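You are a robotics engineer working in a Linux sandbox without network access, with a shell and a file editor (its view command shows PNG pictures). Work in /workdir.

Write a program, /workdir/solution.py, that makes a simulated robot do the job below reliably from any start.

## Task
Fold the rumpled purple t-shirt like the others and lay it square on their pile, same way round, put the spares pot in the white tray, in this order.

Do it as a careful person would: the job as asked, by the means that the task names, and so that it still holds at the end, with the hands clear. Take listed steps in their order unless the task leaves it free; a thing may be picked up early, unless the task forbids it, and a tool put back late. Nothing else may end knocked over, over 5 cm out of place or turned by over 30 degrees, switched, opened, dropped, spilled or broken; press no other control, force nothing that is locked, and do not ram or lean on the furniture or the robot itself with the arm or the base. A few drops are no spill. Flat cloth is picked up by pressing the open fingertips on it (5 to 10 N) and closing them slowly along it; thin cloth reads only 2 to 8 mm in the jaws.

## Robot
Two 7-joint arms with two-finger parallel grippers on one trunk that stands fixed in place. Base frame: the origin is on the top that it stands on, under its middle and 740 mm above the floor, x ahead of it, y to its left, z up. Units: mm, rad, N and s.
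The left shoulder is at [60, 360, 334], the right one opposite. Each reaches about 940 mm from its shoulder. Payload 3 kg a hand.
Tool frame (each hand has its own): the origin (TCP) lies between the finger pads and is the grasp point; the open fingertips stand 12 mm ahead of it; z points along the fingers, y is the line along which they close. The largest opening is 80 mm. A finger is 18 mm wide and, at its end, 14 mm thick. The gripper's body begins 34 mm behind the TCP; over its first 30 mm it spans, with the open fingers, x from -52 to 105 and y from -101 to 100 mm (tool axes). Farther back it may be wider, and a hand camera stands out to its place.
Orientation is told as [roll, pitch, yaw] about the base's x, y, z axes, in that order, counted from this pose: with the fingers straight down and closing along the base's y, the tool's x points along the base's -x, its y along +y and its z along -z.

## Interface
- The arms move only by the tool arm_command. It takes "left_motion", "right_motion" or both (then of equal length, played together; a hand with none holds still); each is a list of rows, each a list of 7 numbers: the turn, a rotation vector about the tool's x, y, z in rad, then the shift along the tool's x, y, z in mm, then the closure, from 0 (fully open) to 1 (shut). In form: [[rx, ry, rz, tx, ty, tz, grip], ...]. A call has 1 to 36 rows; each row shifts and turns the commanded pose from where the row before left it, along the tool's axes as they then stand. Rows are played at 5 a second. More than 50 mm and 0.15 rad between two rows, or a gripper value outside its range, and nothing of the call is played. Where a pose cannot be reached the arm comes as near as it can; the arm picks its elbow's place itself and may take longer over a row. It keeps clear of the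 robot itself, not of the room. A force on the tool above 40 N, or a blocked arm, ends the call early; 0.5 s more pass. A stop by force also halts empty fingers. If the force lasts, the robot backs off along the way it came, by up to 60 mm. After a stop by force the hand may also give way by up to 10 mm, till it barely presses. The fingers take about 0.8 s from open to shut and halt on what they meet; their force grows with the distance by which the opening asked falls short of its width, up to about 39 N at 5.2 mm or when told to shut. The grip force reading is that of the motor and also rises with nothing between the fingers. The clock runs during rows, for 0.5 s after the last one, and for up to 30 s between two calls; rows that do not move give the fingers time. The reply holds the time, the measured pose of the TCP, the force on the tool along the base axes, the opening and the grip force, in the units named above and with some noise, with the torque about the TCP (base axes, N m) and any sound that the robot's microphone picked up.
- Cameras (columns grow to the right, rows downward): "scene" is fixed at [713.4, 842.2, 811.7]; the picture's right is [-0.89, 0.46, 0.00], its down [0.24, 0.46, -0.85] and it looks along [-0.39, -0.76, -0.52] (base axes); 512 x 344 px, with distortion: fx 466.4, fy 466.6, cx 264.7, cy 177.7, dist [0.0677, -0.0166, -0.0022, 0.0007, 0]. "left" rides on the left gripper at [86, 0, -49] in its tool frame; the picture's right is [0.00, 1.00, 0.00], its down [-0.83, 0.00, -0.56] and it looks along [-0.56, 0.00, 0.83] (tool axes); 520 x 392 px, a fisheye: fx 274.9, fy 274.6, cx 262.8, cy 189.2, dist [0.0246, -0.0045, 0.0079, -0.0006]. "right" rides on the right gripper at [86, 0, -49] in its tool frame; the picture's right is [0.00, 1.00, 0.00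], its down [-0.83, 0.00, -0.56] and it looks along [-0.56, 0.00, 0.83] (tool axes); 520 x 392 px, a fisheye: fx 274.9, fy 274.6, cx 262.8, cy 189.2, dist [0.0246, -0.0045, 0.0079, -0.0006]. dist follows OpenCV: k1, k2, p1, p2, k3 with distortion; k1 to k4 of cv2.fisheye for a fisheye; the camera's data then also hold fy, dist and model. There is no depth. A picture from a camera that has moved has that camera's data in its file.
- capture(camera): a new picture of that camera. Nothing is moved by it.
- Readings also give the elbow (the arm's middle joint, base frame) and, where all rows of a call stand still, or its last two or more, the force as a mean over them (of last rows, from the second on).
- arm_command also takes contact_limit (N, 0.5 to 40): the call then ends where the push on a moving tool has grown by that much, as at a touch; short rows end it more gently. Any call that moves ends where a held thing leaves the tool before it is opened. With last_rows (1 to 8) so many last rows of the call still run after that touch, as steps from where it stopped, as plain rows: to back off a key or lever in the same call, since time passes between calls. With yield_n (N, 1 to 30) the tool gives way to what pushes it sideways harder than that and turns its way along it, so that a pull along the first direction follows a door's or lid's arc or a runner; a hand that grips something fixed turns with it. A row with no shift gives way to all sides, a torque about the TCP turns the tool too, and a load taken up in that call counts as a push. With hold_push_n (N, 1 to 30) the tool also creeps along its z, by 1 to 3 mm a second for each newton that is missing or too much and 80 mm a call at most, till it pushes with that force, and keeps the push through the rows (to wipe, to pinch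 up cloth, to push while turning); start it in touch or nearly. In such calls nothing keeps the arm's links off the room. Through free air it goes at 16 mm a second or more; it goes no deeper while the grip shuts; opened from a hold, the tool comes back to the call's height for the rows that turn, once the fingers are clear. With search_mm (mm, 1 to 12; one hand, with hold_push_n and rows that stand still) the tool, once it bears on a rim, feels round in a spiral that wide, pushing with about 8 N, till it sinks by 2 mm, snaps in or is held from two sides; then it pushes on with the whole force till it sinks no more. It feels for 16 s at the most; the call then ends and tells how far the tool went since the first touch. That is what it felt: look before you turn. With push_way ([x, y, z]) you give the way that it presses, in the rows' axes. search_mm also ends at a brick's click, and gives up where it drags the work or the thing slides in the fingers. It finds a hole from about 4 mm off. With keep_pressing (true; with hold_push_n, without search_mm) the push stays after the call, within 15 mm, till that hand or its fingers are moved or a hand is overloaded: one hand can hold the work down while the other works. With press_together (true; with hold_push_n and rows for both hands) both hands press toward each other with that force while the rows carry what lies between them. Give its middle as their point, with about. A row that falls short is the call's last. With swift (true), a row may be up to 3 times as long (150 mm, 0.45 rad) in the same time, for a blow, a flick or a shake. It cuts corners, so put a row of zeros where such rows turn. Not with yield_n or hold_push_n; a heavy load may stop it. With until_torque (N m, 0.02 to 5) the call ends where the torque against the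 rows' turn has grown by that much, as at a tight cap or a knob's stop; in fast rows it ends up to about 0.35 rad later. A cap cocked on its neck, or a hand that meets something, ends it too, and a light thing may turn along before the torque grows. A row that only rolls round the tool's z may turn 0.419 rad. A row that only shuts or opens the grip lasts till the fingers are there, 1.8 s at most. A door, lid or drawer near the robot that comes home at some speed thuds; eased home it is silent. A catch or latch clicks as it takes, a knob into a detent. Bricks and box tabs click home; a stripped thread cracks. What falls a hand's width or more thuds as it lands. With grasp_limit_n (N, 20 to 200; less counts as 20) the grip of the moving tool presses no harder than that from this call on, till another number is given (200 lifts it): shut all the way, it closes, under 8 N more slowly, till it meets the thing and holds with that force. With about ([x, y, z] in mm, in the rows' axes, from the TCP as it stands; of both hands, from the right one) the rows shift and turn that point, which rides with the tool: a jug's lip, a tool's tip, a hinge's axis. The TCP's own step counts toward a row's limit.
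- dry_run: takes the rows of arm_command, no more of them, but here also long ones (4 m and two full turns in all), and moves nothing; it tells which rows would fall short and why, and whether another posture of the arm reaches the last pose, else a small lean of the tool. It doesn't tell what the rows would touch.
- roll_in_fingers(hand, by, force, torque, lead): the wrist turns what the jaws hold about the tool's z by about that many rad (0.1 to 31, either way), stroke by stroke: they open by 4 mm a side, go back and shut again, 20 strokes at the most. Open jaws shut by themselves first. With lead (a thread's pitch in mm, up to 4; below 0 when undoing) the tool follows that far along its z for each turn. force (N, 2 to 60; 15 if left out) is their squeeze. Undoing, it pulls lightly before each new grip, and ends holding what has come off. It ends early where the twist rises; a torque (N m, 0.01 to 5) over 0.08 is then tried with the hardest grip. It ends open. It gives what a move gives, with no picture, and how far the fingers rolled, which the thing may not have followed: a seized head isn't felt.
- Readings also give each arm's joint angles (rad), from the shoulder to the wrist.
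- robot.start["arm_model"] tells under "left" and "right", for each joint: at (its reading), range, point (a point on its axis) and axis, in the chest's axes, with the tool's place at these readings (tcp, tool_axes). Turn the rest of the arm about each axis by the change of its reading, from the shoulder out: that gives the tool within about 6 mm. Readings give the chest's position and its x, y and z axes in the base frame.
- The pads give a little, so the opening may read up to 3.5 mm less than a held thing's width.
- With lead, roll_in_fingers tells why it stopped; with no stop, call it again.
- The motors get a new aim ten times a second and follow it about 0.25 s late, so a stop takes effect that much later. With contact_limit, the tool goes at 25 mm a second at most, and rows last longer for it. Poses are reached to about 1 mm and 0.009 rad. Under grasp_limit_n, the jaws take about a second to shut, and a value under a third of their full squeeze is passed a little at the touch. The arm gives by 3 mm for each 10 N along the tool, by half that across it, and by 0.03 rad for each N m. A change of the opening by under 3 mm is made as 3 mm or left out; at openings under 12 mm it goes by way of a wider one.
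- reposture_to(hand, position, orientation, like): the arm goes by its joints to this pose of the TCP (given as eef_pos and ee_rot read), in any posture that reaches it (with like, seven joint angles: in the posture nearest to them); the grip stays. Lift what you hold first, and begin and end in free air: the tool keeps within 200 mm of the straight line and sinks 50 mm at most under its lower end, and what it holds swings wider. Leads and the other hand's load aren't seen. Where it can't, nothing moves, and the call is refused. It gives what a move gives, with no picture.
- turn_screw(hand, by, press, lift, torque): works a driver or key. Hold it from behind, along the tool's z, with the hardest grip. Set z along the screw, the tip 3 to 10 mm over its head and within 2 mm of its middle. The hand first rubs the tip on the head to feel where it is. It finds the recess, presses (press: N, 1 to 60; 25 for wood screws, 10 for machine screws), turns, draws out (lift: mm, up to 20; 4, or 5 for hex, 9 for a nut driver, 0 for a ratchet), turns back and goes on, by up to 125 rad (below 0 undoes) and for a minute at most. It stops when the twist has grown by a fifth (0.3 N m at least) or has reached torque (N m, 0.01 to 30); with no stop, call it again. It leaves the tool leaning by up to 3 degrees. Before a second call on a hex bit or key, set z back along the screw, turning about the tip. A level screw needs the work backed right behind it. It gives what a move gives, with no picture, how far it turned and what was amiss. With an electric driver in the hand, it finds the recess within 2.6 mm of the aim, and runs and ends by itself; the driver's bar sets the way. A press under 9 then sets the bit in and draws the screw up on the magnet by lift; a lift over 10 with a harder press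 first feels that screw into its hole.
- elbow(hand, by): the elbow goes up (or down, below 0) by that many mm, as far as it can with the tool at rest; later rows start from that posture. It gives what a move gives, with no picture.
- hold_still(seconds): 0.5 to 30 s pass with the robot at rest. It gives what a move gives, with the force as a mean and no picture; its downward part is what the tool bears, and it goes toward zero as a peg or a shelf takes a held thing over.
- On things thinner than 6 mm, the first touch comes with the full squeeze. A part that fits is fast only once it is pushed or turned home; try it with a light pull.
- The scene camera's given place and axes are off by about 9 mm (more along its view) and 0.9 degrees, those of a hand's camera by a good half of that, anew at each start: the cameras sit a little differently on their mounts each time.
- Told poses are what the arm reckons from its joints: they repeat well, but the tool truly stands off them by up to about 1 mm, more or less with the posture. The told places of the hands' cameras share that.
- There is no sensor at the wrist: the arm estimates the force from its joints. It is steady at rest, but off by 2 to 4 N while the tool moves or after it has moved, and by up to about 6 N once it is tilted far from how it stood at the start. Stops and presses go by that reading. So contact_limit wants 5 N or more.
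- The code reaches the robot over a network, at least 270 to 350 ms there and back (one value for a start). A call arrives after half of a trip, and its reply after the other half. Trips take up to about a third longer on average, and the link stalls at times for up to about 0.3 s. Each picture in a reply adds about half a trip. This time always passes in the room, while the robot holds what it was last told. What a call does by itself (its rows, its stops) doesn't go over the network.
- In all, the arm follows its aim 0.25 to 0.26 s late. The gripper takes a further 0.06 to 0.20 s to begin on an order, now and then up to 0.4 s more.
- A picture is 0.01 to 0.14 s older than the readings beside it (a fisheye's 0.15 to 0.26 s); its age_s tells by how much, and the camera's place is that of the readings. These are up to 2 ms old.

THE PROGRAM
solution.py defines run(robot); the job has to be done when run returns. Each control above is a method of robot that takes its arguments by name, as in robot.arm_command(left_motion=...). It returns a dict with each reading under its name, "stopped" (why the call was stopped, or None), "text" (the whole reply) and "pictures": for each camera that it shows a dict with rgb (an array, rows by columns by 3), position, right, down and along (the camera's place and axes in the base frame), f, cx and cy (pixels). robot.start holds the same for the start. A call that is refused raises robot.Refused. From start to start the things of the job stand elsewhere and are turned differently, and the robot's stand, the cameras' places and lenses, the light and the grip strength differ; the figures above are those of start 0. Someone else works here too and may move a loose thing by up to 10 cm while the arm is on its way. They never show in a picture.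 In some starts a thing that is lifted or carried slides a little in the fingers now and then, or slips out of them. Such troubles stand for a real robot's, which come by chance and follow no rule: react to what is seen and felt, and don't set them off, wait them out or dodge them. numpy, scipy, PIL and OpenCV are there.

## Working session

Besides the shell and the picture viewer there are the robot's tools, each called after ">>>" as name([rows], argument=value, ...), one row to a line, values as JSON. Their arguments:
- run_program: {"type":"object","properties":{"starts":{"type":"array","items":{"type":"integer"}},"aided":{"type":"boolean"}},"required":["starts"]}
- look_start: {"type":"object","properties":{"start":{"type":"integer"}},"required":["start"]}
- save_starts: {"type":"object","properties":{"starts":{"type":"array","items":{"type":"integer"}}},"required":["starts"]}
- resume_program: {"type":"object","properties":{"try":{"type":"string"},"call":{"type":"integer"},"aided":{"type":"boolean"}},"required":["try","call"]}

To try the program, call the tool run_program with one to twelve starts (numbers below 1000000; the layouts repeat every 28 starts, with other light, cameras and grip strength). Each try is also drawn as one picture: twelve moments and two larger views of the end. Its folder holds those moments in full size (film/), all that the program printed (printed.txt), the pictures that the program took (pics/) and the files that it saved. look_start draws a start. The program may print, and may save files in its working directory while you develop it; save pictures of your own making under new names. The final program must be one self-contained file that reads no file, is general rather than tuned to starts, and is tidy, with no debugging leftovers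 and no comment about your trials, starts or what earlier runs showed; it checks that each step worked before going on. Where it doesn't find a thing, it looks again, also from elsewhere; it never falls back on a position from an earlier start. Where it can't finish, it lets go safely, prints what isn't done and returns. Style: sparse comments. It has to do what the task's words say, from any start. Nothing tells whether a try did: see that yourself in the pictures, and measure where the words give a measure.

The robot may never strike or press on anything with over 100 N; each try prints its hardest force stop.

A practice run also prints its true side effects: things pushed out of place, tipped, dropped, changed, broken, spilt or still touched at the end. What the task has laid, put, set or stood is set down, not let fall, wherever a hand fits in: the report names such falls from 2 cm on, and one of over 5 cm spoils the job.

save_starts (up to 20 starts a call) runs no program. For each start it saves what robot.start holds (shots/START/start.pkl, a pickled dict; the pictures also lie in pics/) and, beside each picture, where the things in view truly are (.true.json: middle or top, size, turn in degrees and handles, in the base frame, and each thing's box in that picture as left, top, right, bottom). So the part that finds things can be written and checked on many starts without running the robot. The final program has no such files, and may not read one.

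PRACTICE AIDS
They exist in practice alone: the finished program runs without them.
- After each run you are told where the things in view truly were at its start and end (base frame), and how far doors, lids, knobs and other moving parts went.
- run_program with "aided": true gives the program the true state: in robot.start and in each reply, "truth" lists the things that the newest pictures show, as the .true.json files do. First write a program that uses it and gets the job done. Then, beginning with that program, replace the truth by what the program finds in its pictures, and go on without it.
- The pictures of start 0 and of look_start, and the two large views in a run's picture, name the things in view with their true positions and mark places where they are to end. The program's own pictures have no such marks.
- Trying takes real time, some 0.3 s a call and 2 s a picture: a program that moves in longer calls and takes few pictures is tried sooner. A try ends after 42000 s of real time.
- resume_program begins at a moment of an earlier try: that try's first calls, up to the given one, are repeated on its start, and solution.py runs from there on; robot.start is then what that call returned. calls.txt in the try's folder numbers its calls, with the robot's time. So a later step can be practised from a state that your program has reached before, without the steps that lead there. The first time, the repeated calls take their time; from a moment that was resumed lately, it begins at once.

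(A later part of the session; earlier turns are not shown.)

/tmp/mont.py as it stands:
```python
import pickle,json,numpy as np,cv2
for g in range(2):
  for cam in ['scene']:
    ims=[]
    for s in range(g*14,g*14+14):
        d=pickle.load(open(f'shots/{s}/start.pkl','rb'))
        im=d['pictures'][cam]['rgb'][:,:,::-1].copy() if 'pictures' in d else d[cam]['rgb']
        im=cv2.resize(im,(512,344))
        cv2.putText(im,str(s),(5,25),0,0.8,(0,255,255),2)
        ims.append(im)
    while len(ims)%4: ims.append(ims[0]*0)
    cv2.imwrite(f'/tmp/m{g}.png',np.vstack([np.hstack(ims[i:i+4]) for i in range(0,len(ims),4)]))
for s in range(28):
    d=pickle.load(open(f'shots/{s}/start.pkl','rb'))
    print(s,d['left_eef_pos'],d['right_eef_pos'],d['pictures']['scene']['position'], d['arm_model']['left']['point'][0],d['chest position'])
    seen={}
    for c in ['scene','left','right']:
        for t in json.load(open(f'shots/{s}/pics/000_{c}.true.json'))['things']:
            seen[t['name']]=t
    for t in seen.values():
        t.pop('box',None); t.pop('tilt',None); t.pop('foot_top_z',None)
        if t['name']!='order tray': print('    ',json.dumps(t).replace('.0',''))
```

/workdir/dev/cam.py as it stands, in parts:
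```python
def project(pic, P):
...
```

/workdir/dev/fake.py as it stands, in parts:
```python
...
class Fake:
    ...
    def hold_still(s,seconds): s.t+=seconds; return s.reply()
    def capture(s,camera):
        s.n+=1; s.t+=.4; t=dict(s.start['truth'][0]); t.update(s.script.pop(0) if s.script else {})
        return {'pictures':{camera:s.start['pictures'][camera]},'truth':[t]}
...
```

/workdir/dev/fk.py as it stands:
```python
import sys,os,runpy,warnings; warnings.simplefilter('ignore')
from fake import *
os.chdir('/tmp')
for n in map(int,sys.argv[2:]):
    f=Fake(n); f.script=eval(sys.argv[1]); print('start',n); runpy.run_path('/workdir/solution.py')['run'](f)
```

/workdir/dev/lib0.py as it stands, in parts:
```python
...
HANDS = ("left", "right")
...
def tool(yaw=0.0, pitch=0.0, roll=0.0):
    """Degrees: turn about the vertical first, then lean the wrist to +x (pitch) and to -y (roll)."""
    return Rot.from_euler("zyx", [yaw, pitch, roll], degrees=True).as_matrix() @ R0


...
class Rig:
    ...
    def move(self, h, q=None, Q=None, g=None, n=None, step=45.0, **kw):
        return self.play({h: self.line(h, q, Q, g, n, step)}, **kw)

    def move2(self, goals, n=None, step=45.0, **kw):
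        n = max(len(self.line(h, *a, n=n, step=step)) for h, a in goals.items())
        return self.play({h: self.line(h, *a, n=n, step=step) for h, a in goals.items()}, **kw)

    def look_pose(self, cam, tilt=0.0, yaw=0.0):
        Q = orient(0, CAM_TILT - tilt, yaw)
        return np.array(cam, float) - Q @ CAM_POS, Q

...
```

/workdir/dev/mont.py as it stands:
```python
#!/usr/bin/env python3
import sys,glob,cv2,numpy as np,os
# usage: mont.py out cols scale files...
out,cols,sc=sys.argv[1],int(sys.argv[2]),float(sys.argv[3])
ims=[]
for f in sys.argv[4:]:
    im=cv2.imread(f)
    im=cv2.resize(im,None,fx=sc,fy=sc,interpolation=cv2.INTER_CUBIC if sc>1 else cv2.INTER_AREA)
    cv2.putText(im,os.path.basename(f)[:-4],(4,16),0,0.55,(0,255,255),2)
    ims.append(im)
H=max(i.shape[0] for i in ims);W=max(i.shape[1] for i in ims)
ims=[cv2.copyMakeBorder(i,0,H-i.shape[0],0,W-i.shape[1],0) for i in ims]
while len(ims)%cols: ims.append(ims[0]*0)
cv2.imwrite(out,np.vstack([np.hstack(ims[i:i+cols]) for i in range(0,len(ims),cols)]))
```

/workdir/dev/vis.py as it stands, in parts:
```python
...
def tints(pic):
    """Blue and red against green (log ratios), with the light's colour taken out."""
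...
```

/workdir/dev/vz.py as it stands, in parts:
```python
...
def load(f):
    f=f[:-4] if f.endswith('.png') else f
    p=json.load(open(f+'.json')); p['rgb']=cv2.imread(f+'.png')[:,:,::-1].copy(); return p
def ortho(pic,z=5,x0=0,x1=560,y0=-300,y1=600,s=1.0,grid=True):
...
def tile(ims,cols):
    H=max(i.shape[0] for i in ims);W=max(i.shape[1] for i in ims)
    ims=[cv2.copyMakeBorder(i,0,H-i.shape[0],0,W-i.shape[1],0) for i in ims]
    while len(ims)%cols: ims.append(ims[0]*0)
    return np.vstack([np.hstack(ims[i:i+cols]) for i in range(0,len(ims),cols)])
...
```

View /tmp/a.png

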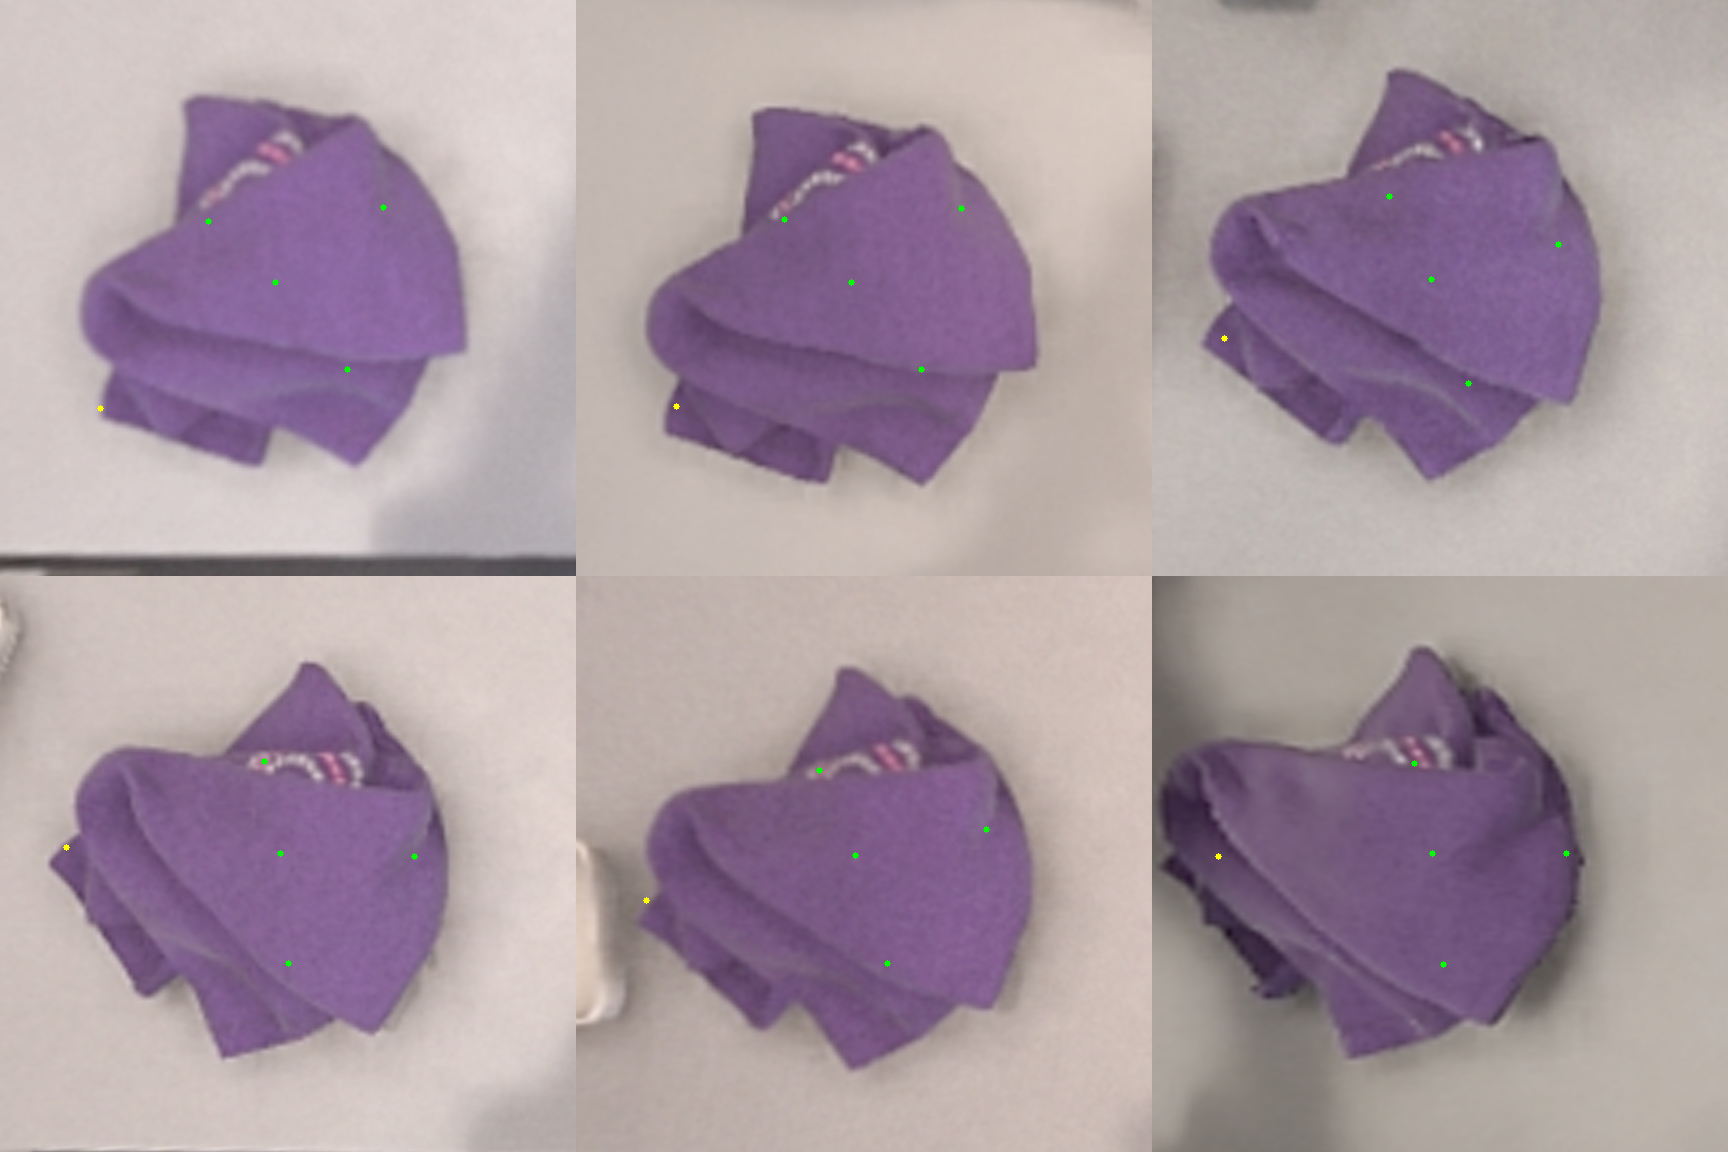

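```bash
cd /workdir; cat > /tmp/t4.py <<'E'
import sys; sys.path.insert(0,'/workdir/dev')
from vz import *
import json,glob
exec(open('/workdir/dev/vis.py').read())
ims=[];ims2=[];ims3=[]
for s in (2,4,10,14,21,23,24,27):
    T={}
    for f in glob.glob(f'/workdir/shots/{s}/pics/*.true.json'):
        for t in json.load(open(f))['things']: T[t['name']]=t
    p=load(f'/workdir/runs/006_start{s}/pics/003_right.png')
    c=np.array(T['spares pot']['centre'][:2]).astype(int)
    im=ortho(p,33,c[0]-40,c[0]+40,c[1]-40,c[1]+40,3,False); cv2.circle(im,(120,120),2,(0,255,0),-1); ims.append(im)
    c=np.array(T['white tray']['centre'][:2]).astype(int)
    im=ortho(p,22,c[0]-100,c[0]+100,c[1]-100,c[1]+100,1.2,False); cv2.circle(im,(120,120),2,(0,255,0),-1); ims2.append(im)
    u,v=tints(p)
    c2=np.array(T['spares pot']['centre'],float); uv=project(p,c2).astype(int)
    w=(slice(uv[1]-12,uv[1]+12),slice(uv[0]-12,uv[0]+12)); k=np.argsort(v[w].ravel())[-40:]
    tr=project(p,np.array([*c,4.])).astype(int); w2=(slice(tr[1]-10,tr[1]+10),slice(tr[0]-10,tr[0]+10))
    print(s,'pot u,v',u[w].ravel()[k].mean().round(2),v[w].ravel()[k].mean().round(2),'tray u,v',u[w2].mean().round(3),v[w2].mean().round(3),p['rgb'][w2].mean((0,1)).round(),'table',np.median(p['rgb'][tr[1]-60:tr[1]+60,tr[0]-60:tr[0]+60].reshape(-1,3),0))
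    g=p['rgb'].astype(np.float32); q=dict(p); q['rgb']=np.uint8(np.clip(np.stack([128+(v-u)*1000]*3,-1),0,255))
    ims3.append(ortho(q,22,c[0]-100,c[0]+100,c[1]-100,c[1]+100,1.2,False))
cv2.imwrite('/tmp/b.png',tile(ims+ims2+ims3,8))
E
python3 /tmp/t4.py
```

```text
2 pot u,v 0.31 0.63 tray u,v -0.018 -0.086 [254. 250. 231.] table [205. 185. 176.]
4 pot u,v 0.19 0.44 tray u,v -0.042 0.023 [203. 181. 160.] table [146. 133. 121.]
10 pot u,v 0.28 0.62 tray u,v -0.045 0.005 [212. 194. 184.] table [146. 134. 133.]
14 pot u,v 0.32 0.68 tray u,v -0.038 0.011 [217. 188. 170.] table [156. 137. 128.]
21 pot u,v 0.27 0.58 tray u,v -0.037 0.003 [229. 203. 186.] table [168. 151. 143.]
23 pot u,v 0.25 0.57 tray u,v -0.036 0.029 [226. 203. 182.] table [160. 146. 134.]
24 pot u,v 0.33 0.69 tray u,v -0.034 0.014 [186. 167. 150.] table [131. 119. 111.]
27 pot u,v 0.18 0.42 tray u,v -0.03 0.008 [227. 203. 183.] table [164. 148. 139.]
```

View /tmp/b.png

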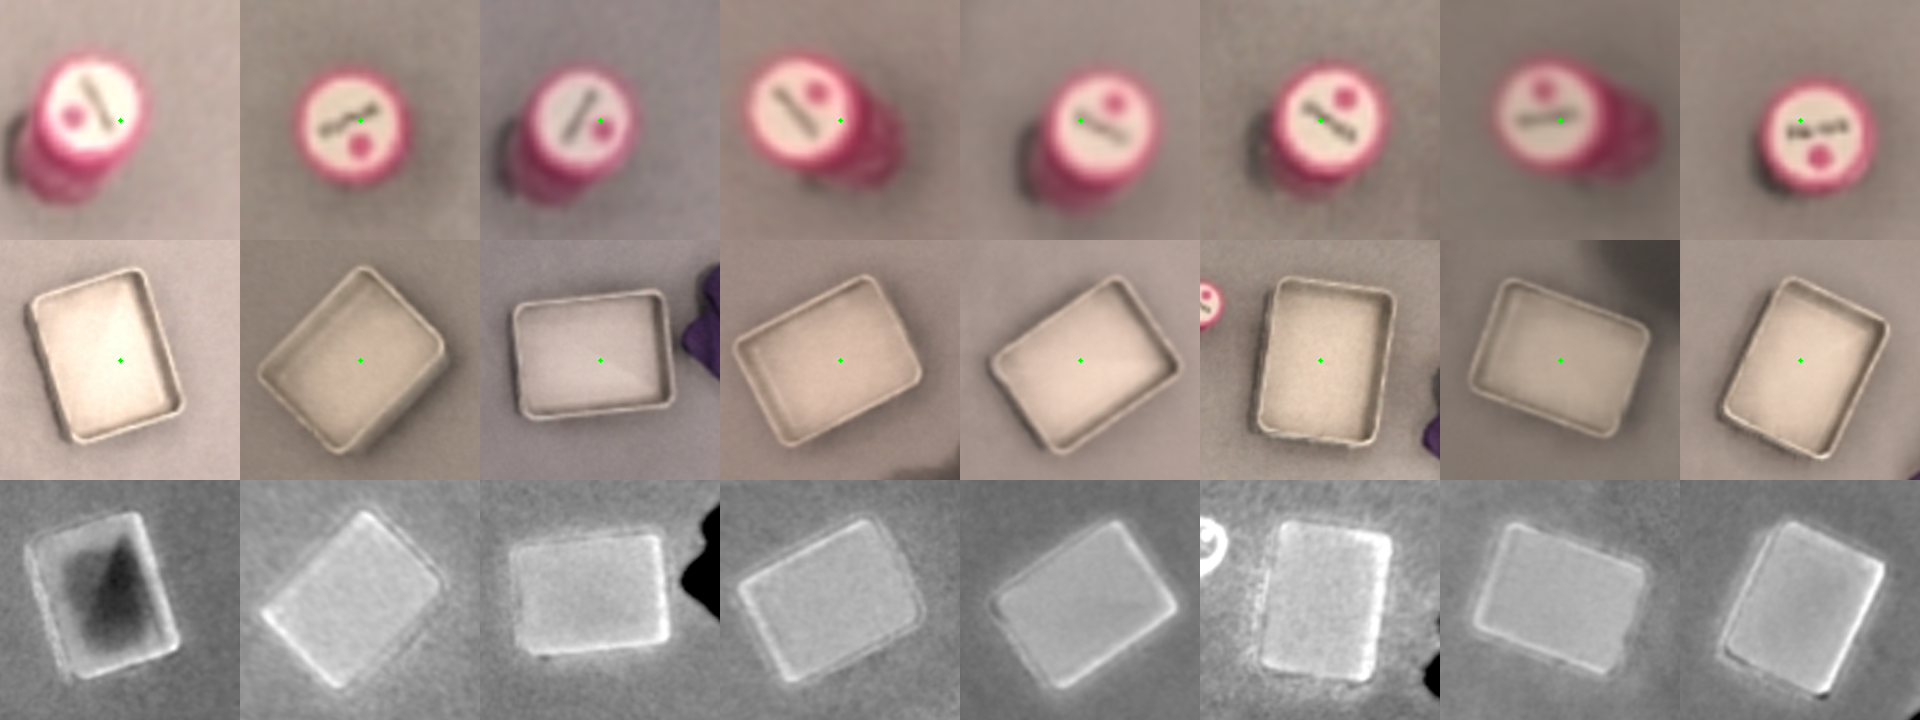

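```bash
cd /workdir/dev; cat > e14.py <<'E'


def main(robot):
    import json
    g = Rig(robot)
    out = {}
    if g.cmd["right"][0][0] < 250:
        g.move("right", [400, -680, 350], tool(0, 10))
    for L, R in [(([350, 200, 470], 0, 0), ([320, -330, 500], 0, 0)),
                 (([330, 300, 400], 0, -1.5), ([330, -420, 400], 0, 1.5)),
                 (([420, 250, 330], 0.3, -2.8), ([420, -330, 330], 0.3, 2.8)),
                 (([300, 250, 300], 0.5, -1.2), ([300, -330, 300], 0.5, 1.2)),
                 (([350, 150, 300], 0.2, 0.7), ([350, -300, 300], 0.2, -0.7))]:
        g.move2({"left": g.look_pose(*L), "right": g.look_pose(*R)})
        for c in HANDS:
            for t in robot.capture(camera=c)["truth"]:
                out[t["name"] + str(t.get("centre", [0, 0, 0])[2])] = t
    json.dump(out, open("truth.json", "w"))
E
cat lib0.py cam.py vis.py e14.py > ../solution.py; sed -i 's/^    def capture(s,camera):/    def capture(s,camera):/' fake.py; python3 fk.py "[]" 2 4 | cut -c1-200; cat /tmp/log.txt | tail -3
```

```text
start 2
1 t=2 l [394, 200, 381] r [364, -330, 411] 
4 t=6 l [333, 256, 311] r [333, -376, 311] r:back=-14
7 t=10 l [356, 227, 258] r [356, -307, 258] l:back=30 l:j4=13 r:back=-26 r:side=-128 r:j4=4
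10 t=14 l [329, 174, 243] r [329, -254, 243] l:j4=15 r:back=25 r:side=-118 r:j4=6
13 t=19 l [396, 189, 222] r [396, -339, 222] r:side=-33 r:j4=29
start 4
1 t=2 r [400, -680, 350] 
2 t=5 l [394, 200, 381] r [364, -330, 411] 
5 t=9 l [333, 256, 311] r [333, -376, 311] r:back=-45 r:j4=33
8 t=13 l [356, 227, 258] r [356, -307, 258] l:j4=15 r:back=-65 r:j4=4
11 t=17 l [329, 174, 243] r [329, -254, 243] l:j4=18 r:back=25 r:j4=6
14 t=21 l [396, 189, 222] r [396, -339, 222] r:j4=29
  right n=13 t=16.8 real=0.1 pos=[329.5, -254.5, 243.2] rot=[0.0004343390981138562, 0.09466897525346574, 1.1998316132926383] F=[0, 0, 0] w=80.0 q=[0.9, -0.8, -0.5, 2.9, -0.5, 1.0, -0.4] el=[-17.0, -510.0, 614.0] off=0.1 stop=None
  left n=15 t=21.4 real=0.1 pos=[396.4, 189.1, 221.8] rot=[1.142810170384756e-06, 0.3935453584511419, 0.6999993156949144] F=[0, 0, 0] w=80.0 q=[0.5, -0.2, -0.2, 2.6, 0.4, 1.0, 0.8] el=[73.0, 370.0, 660.0] off=0.1 stop=None
  right n=15 t=21.4 real=0.1 pos=[396.4, -339.3, 221.8] rot=[-0.0005024970354821634, 0.3942511354738052, -0.7001016143700121] F=[0, 0, 0] w=80.0 q=[0.6, -0.4, -0.6, 2.7, 0.1, 1.1, 0.7] el=[46.0, -426.0, 654.0] off=0.2 stop=None
```

```bash
cd /workdir/dev; cat > e14.py <<'E'


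def main(robot):
    import json
    g = Rig(robot)
    out = {}
    if g.cmd["right"][0][0] < 250:
        g.move("right", [400, -680, 350], tool(0, 10))
    for L, R in [(g.look_pose([370, 200, 470], -0.1), g.look_pose([370, -300, 480], -0.1)),
                 (([470, 330, 330], tool(-80, 25, 10)), ([480, -300, 330], tool(80, 25, -5))),
                 (([500, 250, 300], tool(-165, 5)), ([500, -260, 300], tool(165, 5))),
                 (([440, 250, 180], tool(-140, 10)), ([440, -260, 180], tool(140, 10))),
                 (([420, 250, 200], tool(-70, 25)), ([440, -260, 200], tool(70, 25)))]:
        g.move2({"left": L, "right": R})
        for c in HANDS:
            for t in robot.capture(camera=c)["truth"]:
                out[t["name"] + str(t.get("centre", [0, 0, 0])[2])] = t
    json.dump(out, open("truth.json", "w"))
E
cat lib0.py cam.py vis.py e14.py > ../solution.py; python3 fk.py "[]" 2 4 | cut -c1-200
```

```text
start 2
1 t=2 l [405, 200, 377] r [405, -300, 387] 
4 t=6 l [470, 330, 330] r [480, -300, 330] 
7 t=10 l [500, 250, 300] r [500, -260, 300] 
10 t=12 l [440, 250, 180] r [440, -260, 180] 
13 t=16 l [420, 250, 200] r [440, -260, 200] 
start 4
1 t=2 r [400, -680, 350] 
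2 t=5 l [405, 200, 377] r [405, -300, 387] 
5 t=9 l [470, 330, 330] r [480, -300, 330] 
8 t=13 l [500, 250, 300] r [500, -260, 300] 
11 t=15 l [440, 250, 180] r [440, -260, 180] 
14 t=19 l [420, 250, 200] r [440, -260, 200] 
```

>>> run_program(starts=[0,2,4,7,14,16,20,21,22,23,25,27], aided=true)

```text
start 0: the program ran to its end; ended at 18 s after 15 calls; force stops 0; side effects: none; picture: runs/021_start0/film.png
truly, at the start (base frame, mm): purple t-shirt middle [244.0, 104.0, 22.0], its own corners (two of the hem, then the upper outer ends) [[299.0, 110.0, 3.0], [238.0, 100.0, 2.0], [232.0, 173.0, 1.0], [248.0, -19.0, 2.0]], the middle of its top edge [189.0, 86.0, 2.0], 22% lying open; spares pot middle [40.0, -150.0, 17.0], turned 95.0 degrees; order tray top [315.0, -341.0, 4.0], turned -136.0 degrees; white tray middle [315.0, -341.0, 11.0], turned -136.0 degrees
truly, at the end (base frame, mm): purple t-shirt middle [244.0, 104.0, 22.0], its own corners (two of the hem, then the upper outer ends) [[299.0, 110.0, 3.0], [238.0, 100.0, 2.0], [232.0, 173.0, 1.0], [248.0, -19.0, 2.0]], the middle of its top edge [189.0, 86.0, 2.0], 22% lying open; spares pot middle [40.0, -150.0, 17.0], turned 95.0 degrees; order tray top [315.0, -341.0, 4.0], turned -136.0 degrees; white tray middle [315.0, -341.0, 11.0], turned -136.0 degrees; folded purple t-shirt middle [275.0, 485.0, 31.0], turned 91.0 degrees; folded purple t-shirt middle [265.0, 481.0, 10.0], turned 89.0 degrees

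start 2: the program ran to its end; ended at 18 s after 15 calls; force stops 0; side effects: none; picture: runs/021_start2/film.png
truly, at the start (base frame, mm): purple t-shirt middle [313.0, 123.0, 22.0], its own corners (two of the hem, then the upper outer ends) [[358.0, 156.0, 3.0], [310.0, 116.0, 2.0], [268.0, 176.0, 1.0], [380.0, 19.0, 1.0]], the middle of its top edge [276.0, 79.0, 2.0], 22% lying open; spares pot middle [52.0, -177.0, 17.0], turned -151.0 degrees; order tray top [277.0, -146.0, 4.0], turned -162.0 degrees; white tray middle [277.0, -146.0, 11.0], turned -162.0 degrees
truly, at the end (base frame, mm): purple t-shirt middle [313.0, 123.0, 22.0], its own corners (two of the hem, then the upper outer ends) [[358.0, 156.0, 3.0], [310.0, 116.0, 2.0], [268.0, 176.0, 1.0], [380.0, 19.0, 1.0]], the middle of its top edge [276.0, 79.0, 2.0], 22% lying open; spares pot middle [52.0, -177.0, 17.0], turned -151.0 degrees; order tray top [277.0, -146.0, 4.0], turned -162.0 degrees; white tray middle [277.0, -146.0, 11.0], turned -162.0 degrees; folded purple t-shirt middle [275.0, 485.0, 31.0], turned 91.0 degrees; folded purple t-shirt middle [265.0, 481.0, 10.0], turned 89.0 degrees

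start 4: the program ran to its end; ended at 24 s after 16 calls; force stops 0; side effects: none; picture: runs/021_start4/film.png
truly, at the start (base frame, mm): purple t-shirt middle [252.0, -136.0, 22.0], its own corners (two of the hem, then the upper outer ends) [[303.0, -112.0, 3.0], [248.0, -142.0, 2.0], [219.0, -74.0, 1.0], [297.0, -250.0, 2.0]], the middle of its top edge [207.0, -171.0, 2.0], 22% lying open; spares pot middle [251.0, -412.0, 17.0], turned -67.0 degrees; order tray top [132.0, -645.0, 4.0], turned 135.0 degrees; white tray middle [132.0, -645.0, 11.0], turned 135.0 degrees
truly, at the end (base frame, mm): purple t-shirt middle [252.0, -136.0, 22.0], its own corners (two of the hem, then the upper outer ends) [[303.0, -112.0, 3.0], [248.0, -142.0, 2.0], [219.0, -74.0, 1.0], [297.0, -250.0, 2.0]], the middle of its top edge [207.0, -171.0, 2.0], 22% lying open; spares pot middle [251.0, -412.0, 17.0], turned -67.0 degrees; order tray top [132.0, -645.0, 4.0], turned 135.0 degrees; folded purple t-shirt middle [275.0, 185.0, 31.0], turned 91.0 degrees; folded purple t-shirt middle [265.0, 181.0, 10.0], turned 89.0 degrees

start 7: the program ran to its end; ended at 22 s after 16 calls; force stops 0; side effects: none; picture: runs/021_start7/film.png
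truly, at the start (base frame, mm): purple t-shirt middle [321.0, -172.0, 22.0], its own corners (two of the hem, then the upper outer ends) [[367.0, -140.0, 3.0], [318.0, -179.0, 2.0], [277.0, -118.0, 1.0], [386.0, -277.0, 2.0]], the middle of its top edge [283.0, -215.0, 2.0], 22% lying open; spares pot middle [137.0, -615.0, 17.0], turned -33.0 degrees; order tray top [338.0, -449.0, 4.0], turned -4.0 degrees
truly, at the end (base frame, mm): purple t-shirt middle [321.0, -172.0, 22.0], its own corners (two of the hem, then the upper outer ends) [[367.0, -140.0, 3.0], [318.0, -179.0, 2.0], [277.0, -118.0, 1.0], [386.0, -277.0, 2.0]], the middle of its top edge [283.0, -215.0, 2.0], 22% lying open; spares pot middle [137.0, -615.0, 17.0], turned -33.0 degrees; order tray top [338.0, -449.0, 4.0], turned -4.0 degrees; folded purple t-shirt middle [275.0, 185.0, 31.0], turned 91.0 degrees; folded purple t-shirt middle [265.0, 181.0, 10.0], turned 89.0 degrees; white tray middle [338.0, -449.0, 11.0], turned -4.0 degrees

start 14: the program ran to its end; ended at 21 s after 16 calls; force stops 0; side effects: none; picture: runs/021_start14/film.png
truly, at the start (base frame, mm): purple t-shirt middle [300.0, -230.0, 22.0], its own corners (two of the hem, then the upper outer ends) [[355.0, -222.0, 3.0], [295.0, -234.0, 2.0], [286.0, -161.0, 1.0], [310.0, -352.0, 2.0]], the middle of its top edge [246.0, -251.0, 2.0], 22% lying open; spares pot middle [153.0, -620.0, 17.0], turned 41.0 degrees; order tray top [336.0, -552.0, 4.0], turned 117.0 degrees; white tray middle [336.0, -552.0, 11.0], turned 117.0 degrees
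truly, at the end (base frame, mm): purple t-shirt middle [300.0, -230.0, 22.0], its own corners (two of the hem, then the upper outer ends) [[355.0, -222.0, 3.0], [295.0, -234.0, 2.0], [286.0, -161.0, 1.0], [310.0, -352.0, 2.0]], the middle of its top edge [246.0, -251.0, 2.0], 22% lying open; spares pot middle [153.0, -620.0, 17.0], turned 41.0 degrees; order tray top [336.0, -552.0, 4.0], turned 117.0 degrees; folded purple t-shirt middle [275.0, 185.0, 31.0], turned 91.0 degrees; folded purple t-shirt middle [265.0, 181.0, 10.0], turned 89.0 degrees; white tray middle [336.0, -552.0, 11.0], turned 117.0 degrees

start 16: the program ran to its end; ended at 18 s after 15 calls; force stops 0; side effects: none; picture: runs/021_start16/film.png
truly, at the start (base frame, mm): purple t-shirt middle [277.0, 143.0, 22.0], its own corners (two of the hem, then the upper outer ends) [[330.0, 159.0, 3.0], [272.0, 138.0, 2.0], [253.0, 209.0, 1.0], [304.0, 23.0, 2.0]], the middle of its top edge [226.0, 115.0, 2.0], 22% lying open; spares pot middle [86.0, -82.0, 17.0], turned -57.0 degrees; order tray top [394.0, -273.0, 4.0], turned 95.0 degrees; white tray middle [394.0, -273.0, 11.0], turned 95.0 degrees
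truly, at the end (base frame, mm): purple t-shirt middle [277.0, 143.0, 22.0], its own corners (two of the hem, then the upper outer ends) [[330.0, 159.0, 3.0], [272.0, 138.0, 2.0], [253.0, 209.0, 1.0], [304.0, 23.0, 2.0]], the middle of its top edge [226.0, 115.0, 2.0], 22% lying open; spares pot middle [86.0, -82.0, 17.0], turned -57.0 degrees; order tray top [394.0, -273.0, 4.0], turned 95.0 degrees; white tray middle [394.0, -273.0, 11.0], turned 95.0 degrees; folded purple t-shirt middle [275.0, 485.0, 31.0], turned 91.0 degrees; folded purple t-shirt middle [265.0, 481.0, 10.0], turned 89.0 degrees

start 20: the program ran to its end; ended at 19 s after 15 calls; force stops 0; side effects: none; picture: runs/021_start20/film.png
truly, at the start (base frame, mm): purple t-shirt middle [286.0, 78.0, 22.0], its own corners (two of the hem, then the upper outer ends) [[340.0, 92.0, 3.0], [281.0, 73.0, 2.0], [265.0, 145.0, 1.0], [309.0, -43.0, 2.0]], the middle of its top edge [235.0, 52.0, 2.0], 22% lying open; spares pot middle [288.0, -369.0, 17.0], turned 28.0 degrees; order tray top [178.0, -149.0, 4.0], turned 20.0 degrees
truly, at the end (base frame, mm): purple t-shirt middle [286.0, 78.0, 22.0], its own corners (two of the hem, then the upper outer ends) [[340.0, 92.0, 3.0], [281.0, 73.0, 2.0], [265.0, 145.0, 1.0], [309.0, -43.0, 2.0]], the middle of its top edge [235.0, 52.0, 2.0], 22% lying open; spares pot middle [288.0, -369.0, 17.0], turned 28.0 degrees; order tray top [178.0, -149.0, 4.0], turned 20.0 degrees; folded purple t-shirt middle [275.0, 485.0, 31.0], turned 91.0 degrees; folded purple t-shirt middle [265.0, 481.0, 10.0], turned 89.0 degrees; white tray middle [178.0, -149.0, 11.0], turned 20.0 degrees

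start 21: the program ran to its end; ended at 18 s after 15 calls; force stops 0; side effects: none; picture: runs/021_start21/film.png
truly, at the start (base frame, mm): purple t-shirt middle [277.0, 157.0, 22.0], its own corners (two of the hem, then the upper outer ends) [[322.0, 189.0, 3.0], [274.0, 150.0, 2.0], [233.0, 211.0, 1.0], [343.0, 53.0, 2.0]], the middle of its top edge [239.0, 113.0, 2.0], 22% lying open; spares pot middle [104.0, -213.0, 17.0], turned 63.0 degrees; order tray top [321.0, -135.0, 4.0], turned 125.0 degrees; white tray middle [321.0, -135.0, 11.0], turned 125.0 degrees
truly, at the end (base frame, mm): purple t-shirt middle [277.0, 157.0, 22.0], its own corners (two of the hem, then the upper outer ends) [[322.0, 189.0, 3.0], [274.0, 150.0, 2.0], [233.0, 211.0, 1.0], [343.0, 53.0, 2.0]], the middle of its top edge [239.0, 113.0, 2.0], 22% lying open; spares pot middle [104.0, -213.0, 17.0], turned 63.0 degrees; order tray top [321.0, -135.0, 4.0], turned 125.0 degrees; white tray middle [321.0, -135.0, 11.0], turned 125.0 degrees; folded purple t-shirt middle [275.0, 485.0, 31.0], turned 91.0 degrees; folded purple t-shirt middle [265.0, 481.0, 10.0], turned 89.0 degrees

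start 22: the program ran to its end; ended at 22 s after 16 calls; force stops 0; side effects: none; picture: runs/021_start22/film.png
truly, at the start (base frame, mm): purple t-shirt middle [266.0, -175.0, 22.0], its own corners (two of the hem, then the upper outer ends) [[321.0, -166.0, 3.0], [261.0, -179.0, 2.0], [251.0, -106.0, 1.0], [277.0, -297.0, 2.0]], the middle of its top edge [212.0, -196.0, 2.0], 22% lying open; spares pot middle [54.0, -631.0, 17.0], turned 17.0 degrees; order tray top [228.0, -585.0, 4.0], turned 71.0 degrees; white tray middle [228.0, -585.0, 11.0], turned 71.0 degrees; folded purple t-shirt middle [275.0, 185.0, 31.0], turned 91.0 degrees; folded purple t-shirt middle [265.0, 181.0, 10.0], turned 89.0 degrees
truly, at the end (base frame, mm): purple t-shirt middle [266.0, -175.0, 22.0], its own corners (two of the hem, then the upper outer ends) [[321.0, -166.0, 3.0], [261.0, -179.0, 2.0], [251.0, -106.0, 1.0], [277.0, -297.0, 2.0]], the middle of its top edge [212.0, -196.0, 2.0], 22% lying open; spares pot middle [54.0, -631.0, 17.0], turned 17.0 degrees; order tray top [228.0, -585.0, 4.0], turned 71.0 degrees; folded purple t-shirt middle [275.0, 185.0, 31.0], turned 91.0 degrees; folded purple t-shirt middle [265.0, 181.0, 10.0], turned 89.0 degrees; white tray middle [228.0, -585.0, 11.0], turned 71.0 degrees

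start 23: the program ran to its end; ended at 18 s after 15 calls; force stops 0; side effects: none; picture: runs/021_start23/film.png
truly, at the start (base frame, mm): purple t-shirt middle [216.0, 87.0, 22.0], its own corners (two of the hem, then the upper outer ends) [[269.0, 103.0, 3.0], [211.0, 82.0, 2.0], [192.0, 153.0, 1.0], [244.0, -33.0, 2.0]], the middle of its top edge [165.0, 59.0, 2.0], 22% lying open; spares pot middle [146.0, -230.0, 17.0], turned 54.0 degrees; order tray top [189.0, -124.0, 4.0], turned 172.0 degrees; white tray middle [189.0, -124.0, 11.0], turned 172.0 degrees
truly, at the end (base frame, mm): purple t-shirt middle [216.0, 87.0, 22.0], its own corners (two of the hem, then the upper outer ends) [[269.0, 103.0, 3.0], [211.0, 82.0, 2.0], [192.0, 153.0, 1.0], [244.0, -33.0, 2.0]], the middle of its top edge [165.0, 59.0, 2.0], 22% lying open; spares pot middle [146.0, -230.0, 17.0], turned 54.0 degrees; order tray top [189.0, -124.0, 4.0], turned 172.0 degrees; folded purple t-shirt middle [275.0, 485.0, 31.0], turned 91.0 degrees; folded purple t-shirt middle [265.0, 481.0, 10.0], turned 89.0 degrees; white tray middle [189.0, -124.0, 11.0], turned 172.0 degrees

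start 25: the program ran to its end; ended at 18 s after 15 calls; force stops 0; side effects: none; picture: runs/021_start25/film.png
truly, at the start (base frame, mm): purple t-shirt middle [225.0, 71.0, 22.0], its own corners (two of the hem, then the upper outer ends) [[275.0, 96.0, 3.0], [221.0, 65.0, 2.0], [190.0, 132.0, 1.0], [272.0, -42.0, 2.0]], the middle of its top edge [180.0, 35.0, 2.0], 22% lying open; spares pot middle [48.0, -115.0, 17.0], turned -36.0 degrees; order tray top [289.0, -287.0, 4.0], turned 112.0 degrees; white tray middle [289.0, -287.0, 11.0], turned 112.0 degrees
truly, at the end (base frame, mm): purple t-shirt middle [225.0, 71.0, 22.0], its own corners (two of the hem, then the upper outer ends) [[275.0, 96.0, 3.0], [221.0, 65.0, 2.0], [190.0, 132.0, 1.0], [272.0, -42.0, 2.0]], the middle of its top edge [180.0, 35.0, 2.0], 22% lying open; spares pot middle [48.0, -115.0, 17.0], turned -36.0 degrees; order tray top [289.0, -287.0, 4.0], turned 112.0 degrees; white tray middle [289.0, -287.0, 11.0], turned 112.0 degrees; folded purple t-shirt middle [275.0, 485.0, 31.0], turned 91.0 degrees; folded purple t-shirt middle [265.0, 481.0, 10.0], turned 89.0 degrees

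start 27: the program ran to its end; ended at 20 s after 15 calls; force stops 0; side effects: none; picture: runs/021_start27/film.png
truly, at the start (base frame, mm): purple t-shirt middle [306.0, 72.0, 22.0], its own corners (two of the hem, then the upper outer ends) [[361.0, 72.0, 3.0], [300.0, 68.0, 2.0], [302.0, 142.0, 1.0], [297.0, -51.0, 2.0]], the middle of its top edge [249.0, 59.0, 2.0], 22% lying open; spares pot middle [245.0, -368.0, 17.0], turned -82.0 degrees; order tray top [205.0, -147.0, 4.0], turned 155.0 degrees; white tray middle [205.0, -147.0, 11.0], turned 155.0 degrees
truly, at the end (base frame, mm): purple t-shirt middle [306.0, 72.0, 22.0], its own corners (two of the hem, then the upper outer ends) [[361.0, 72.0, 3.0], [300.0, 68.0, 2.0], [302.0, 142.0, 1.0], [297.0, -51.0, 2.0]], the middle of its top edge [249.0, 59.0, 2.0], 22% lying open; spares pot middle [245.0, -368.0, 17.0], turned -82.0 degrees; order tray top [205.0, -147.0, 4.0], turned 155.0 degrees; folded purple t-shirt middle [275.0, 485.0, 31.0], turned 91.0 degrees; white tray middle [205.0, -147.0, 11.0], turned 155.0 degrees; folded purple t-shirt middle [265.0, 481.0, 10.0], turned 89.0 degrees
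```

```bash
cd /workdir; ls runs | tail -12; dev/mont.py /tmp/a.png 5 0.72 $(for s in 2 14; do ls runs/021_start$s/pics/*left.png | grep -v /000_;  ls runs/021_start$s/pics/*right.png | grep -v /000_; done); python3 -c "import cv2; print(cv2.__version__, hasattr(cv2,'SIFT_create'))"
```

```text
021_start0
021_start14
021_start16
021_start2
021_start20
021_start21
021_start22
021_start23
021_start25
021_start27
021_start4
021_start7
4.12.0 True
```

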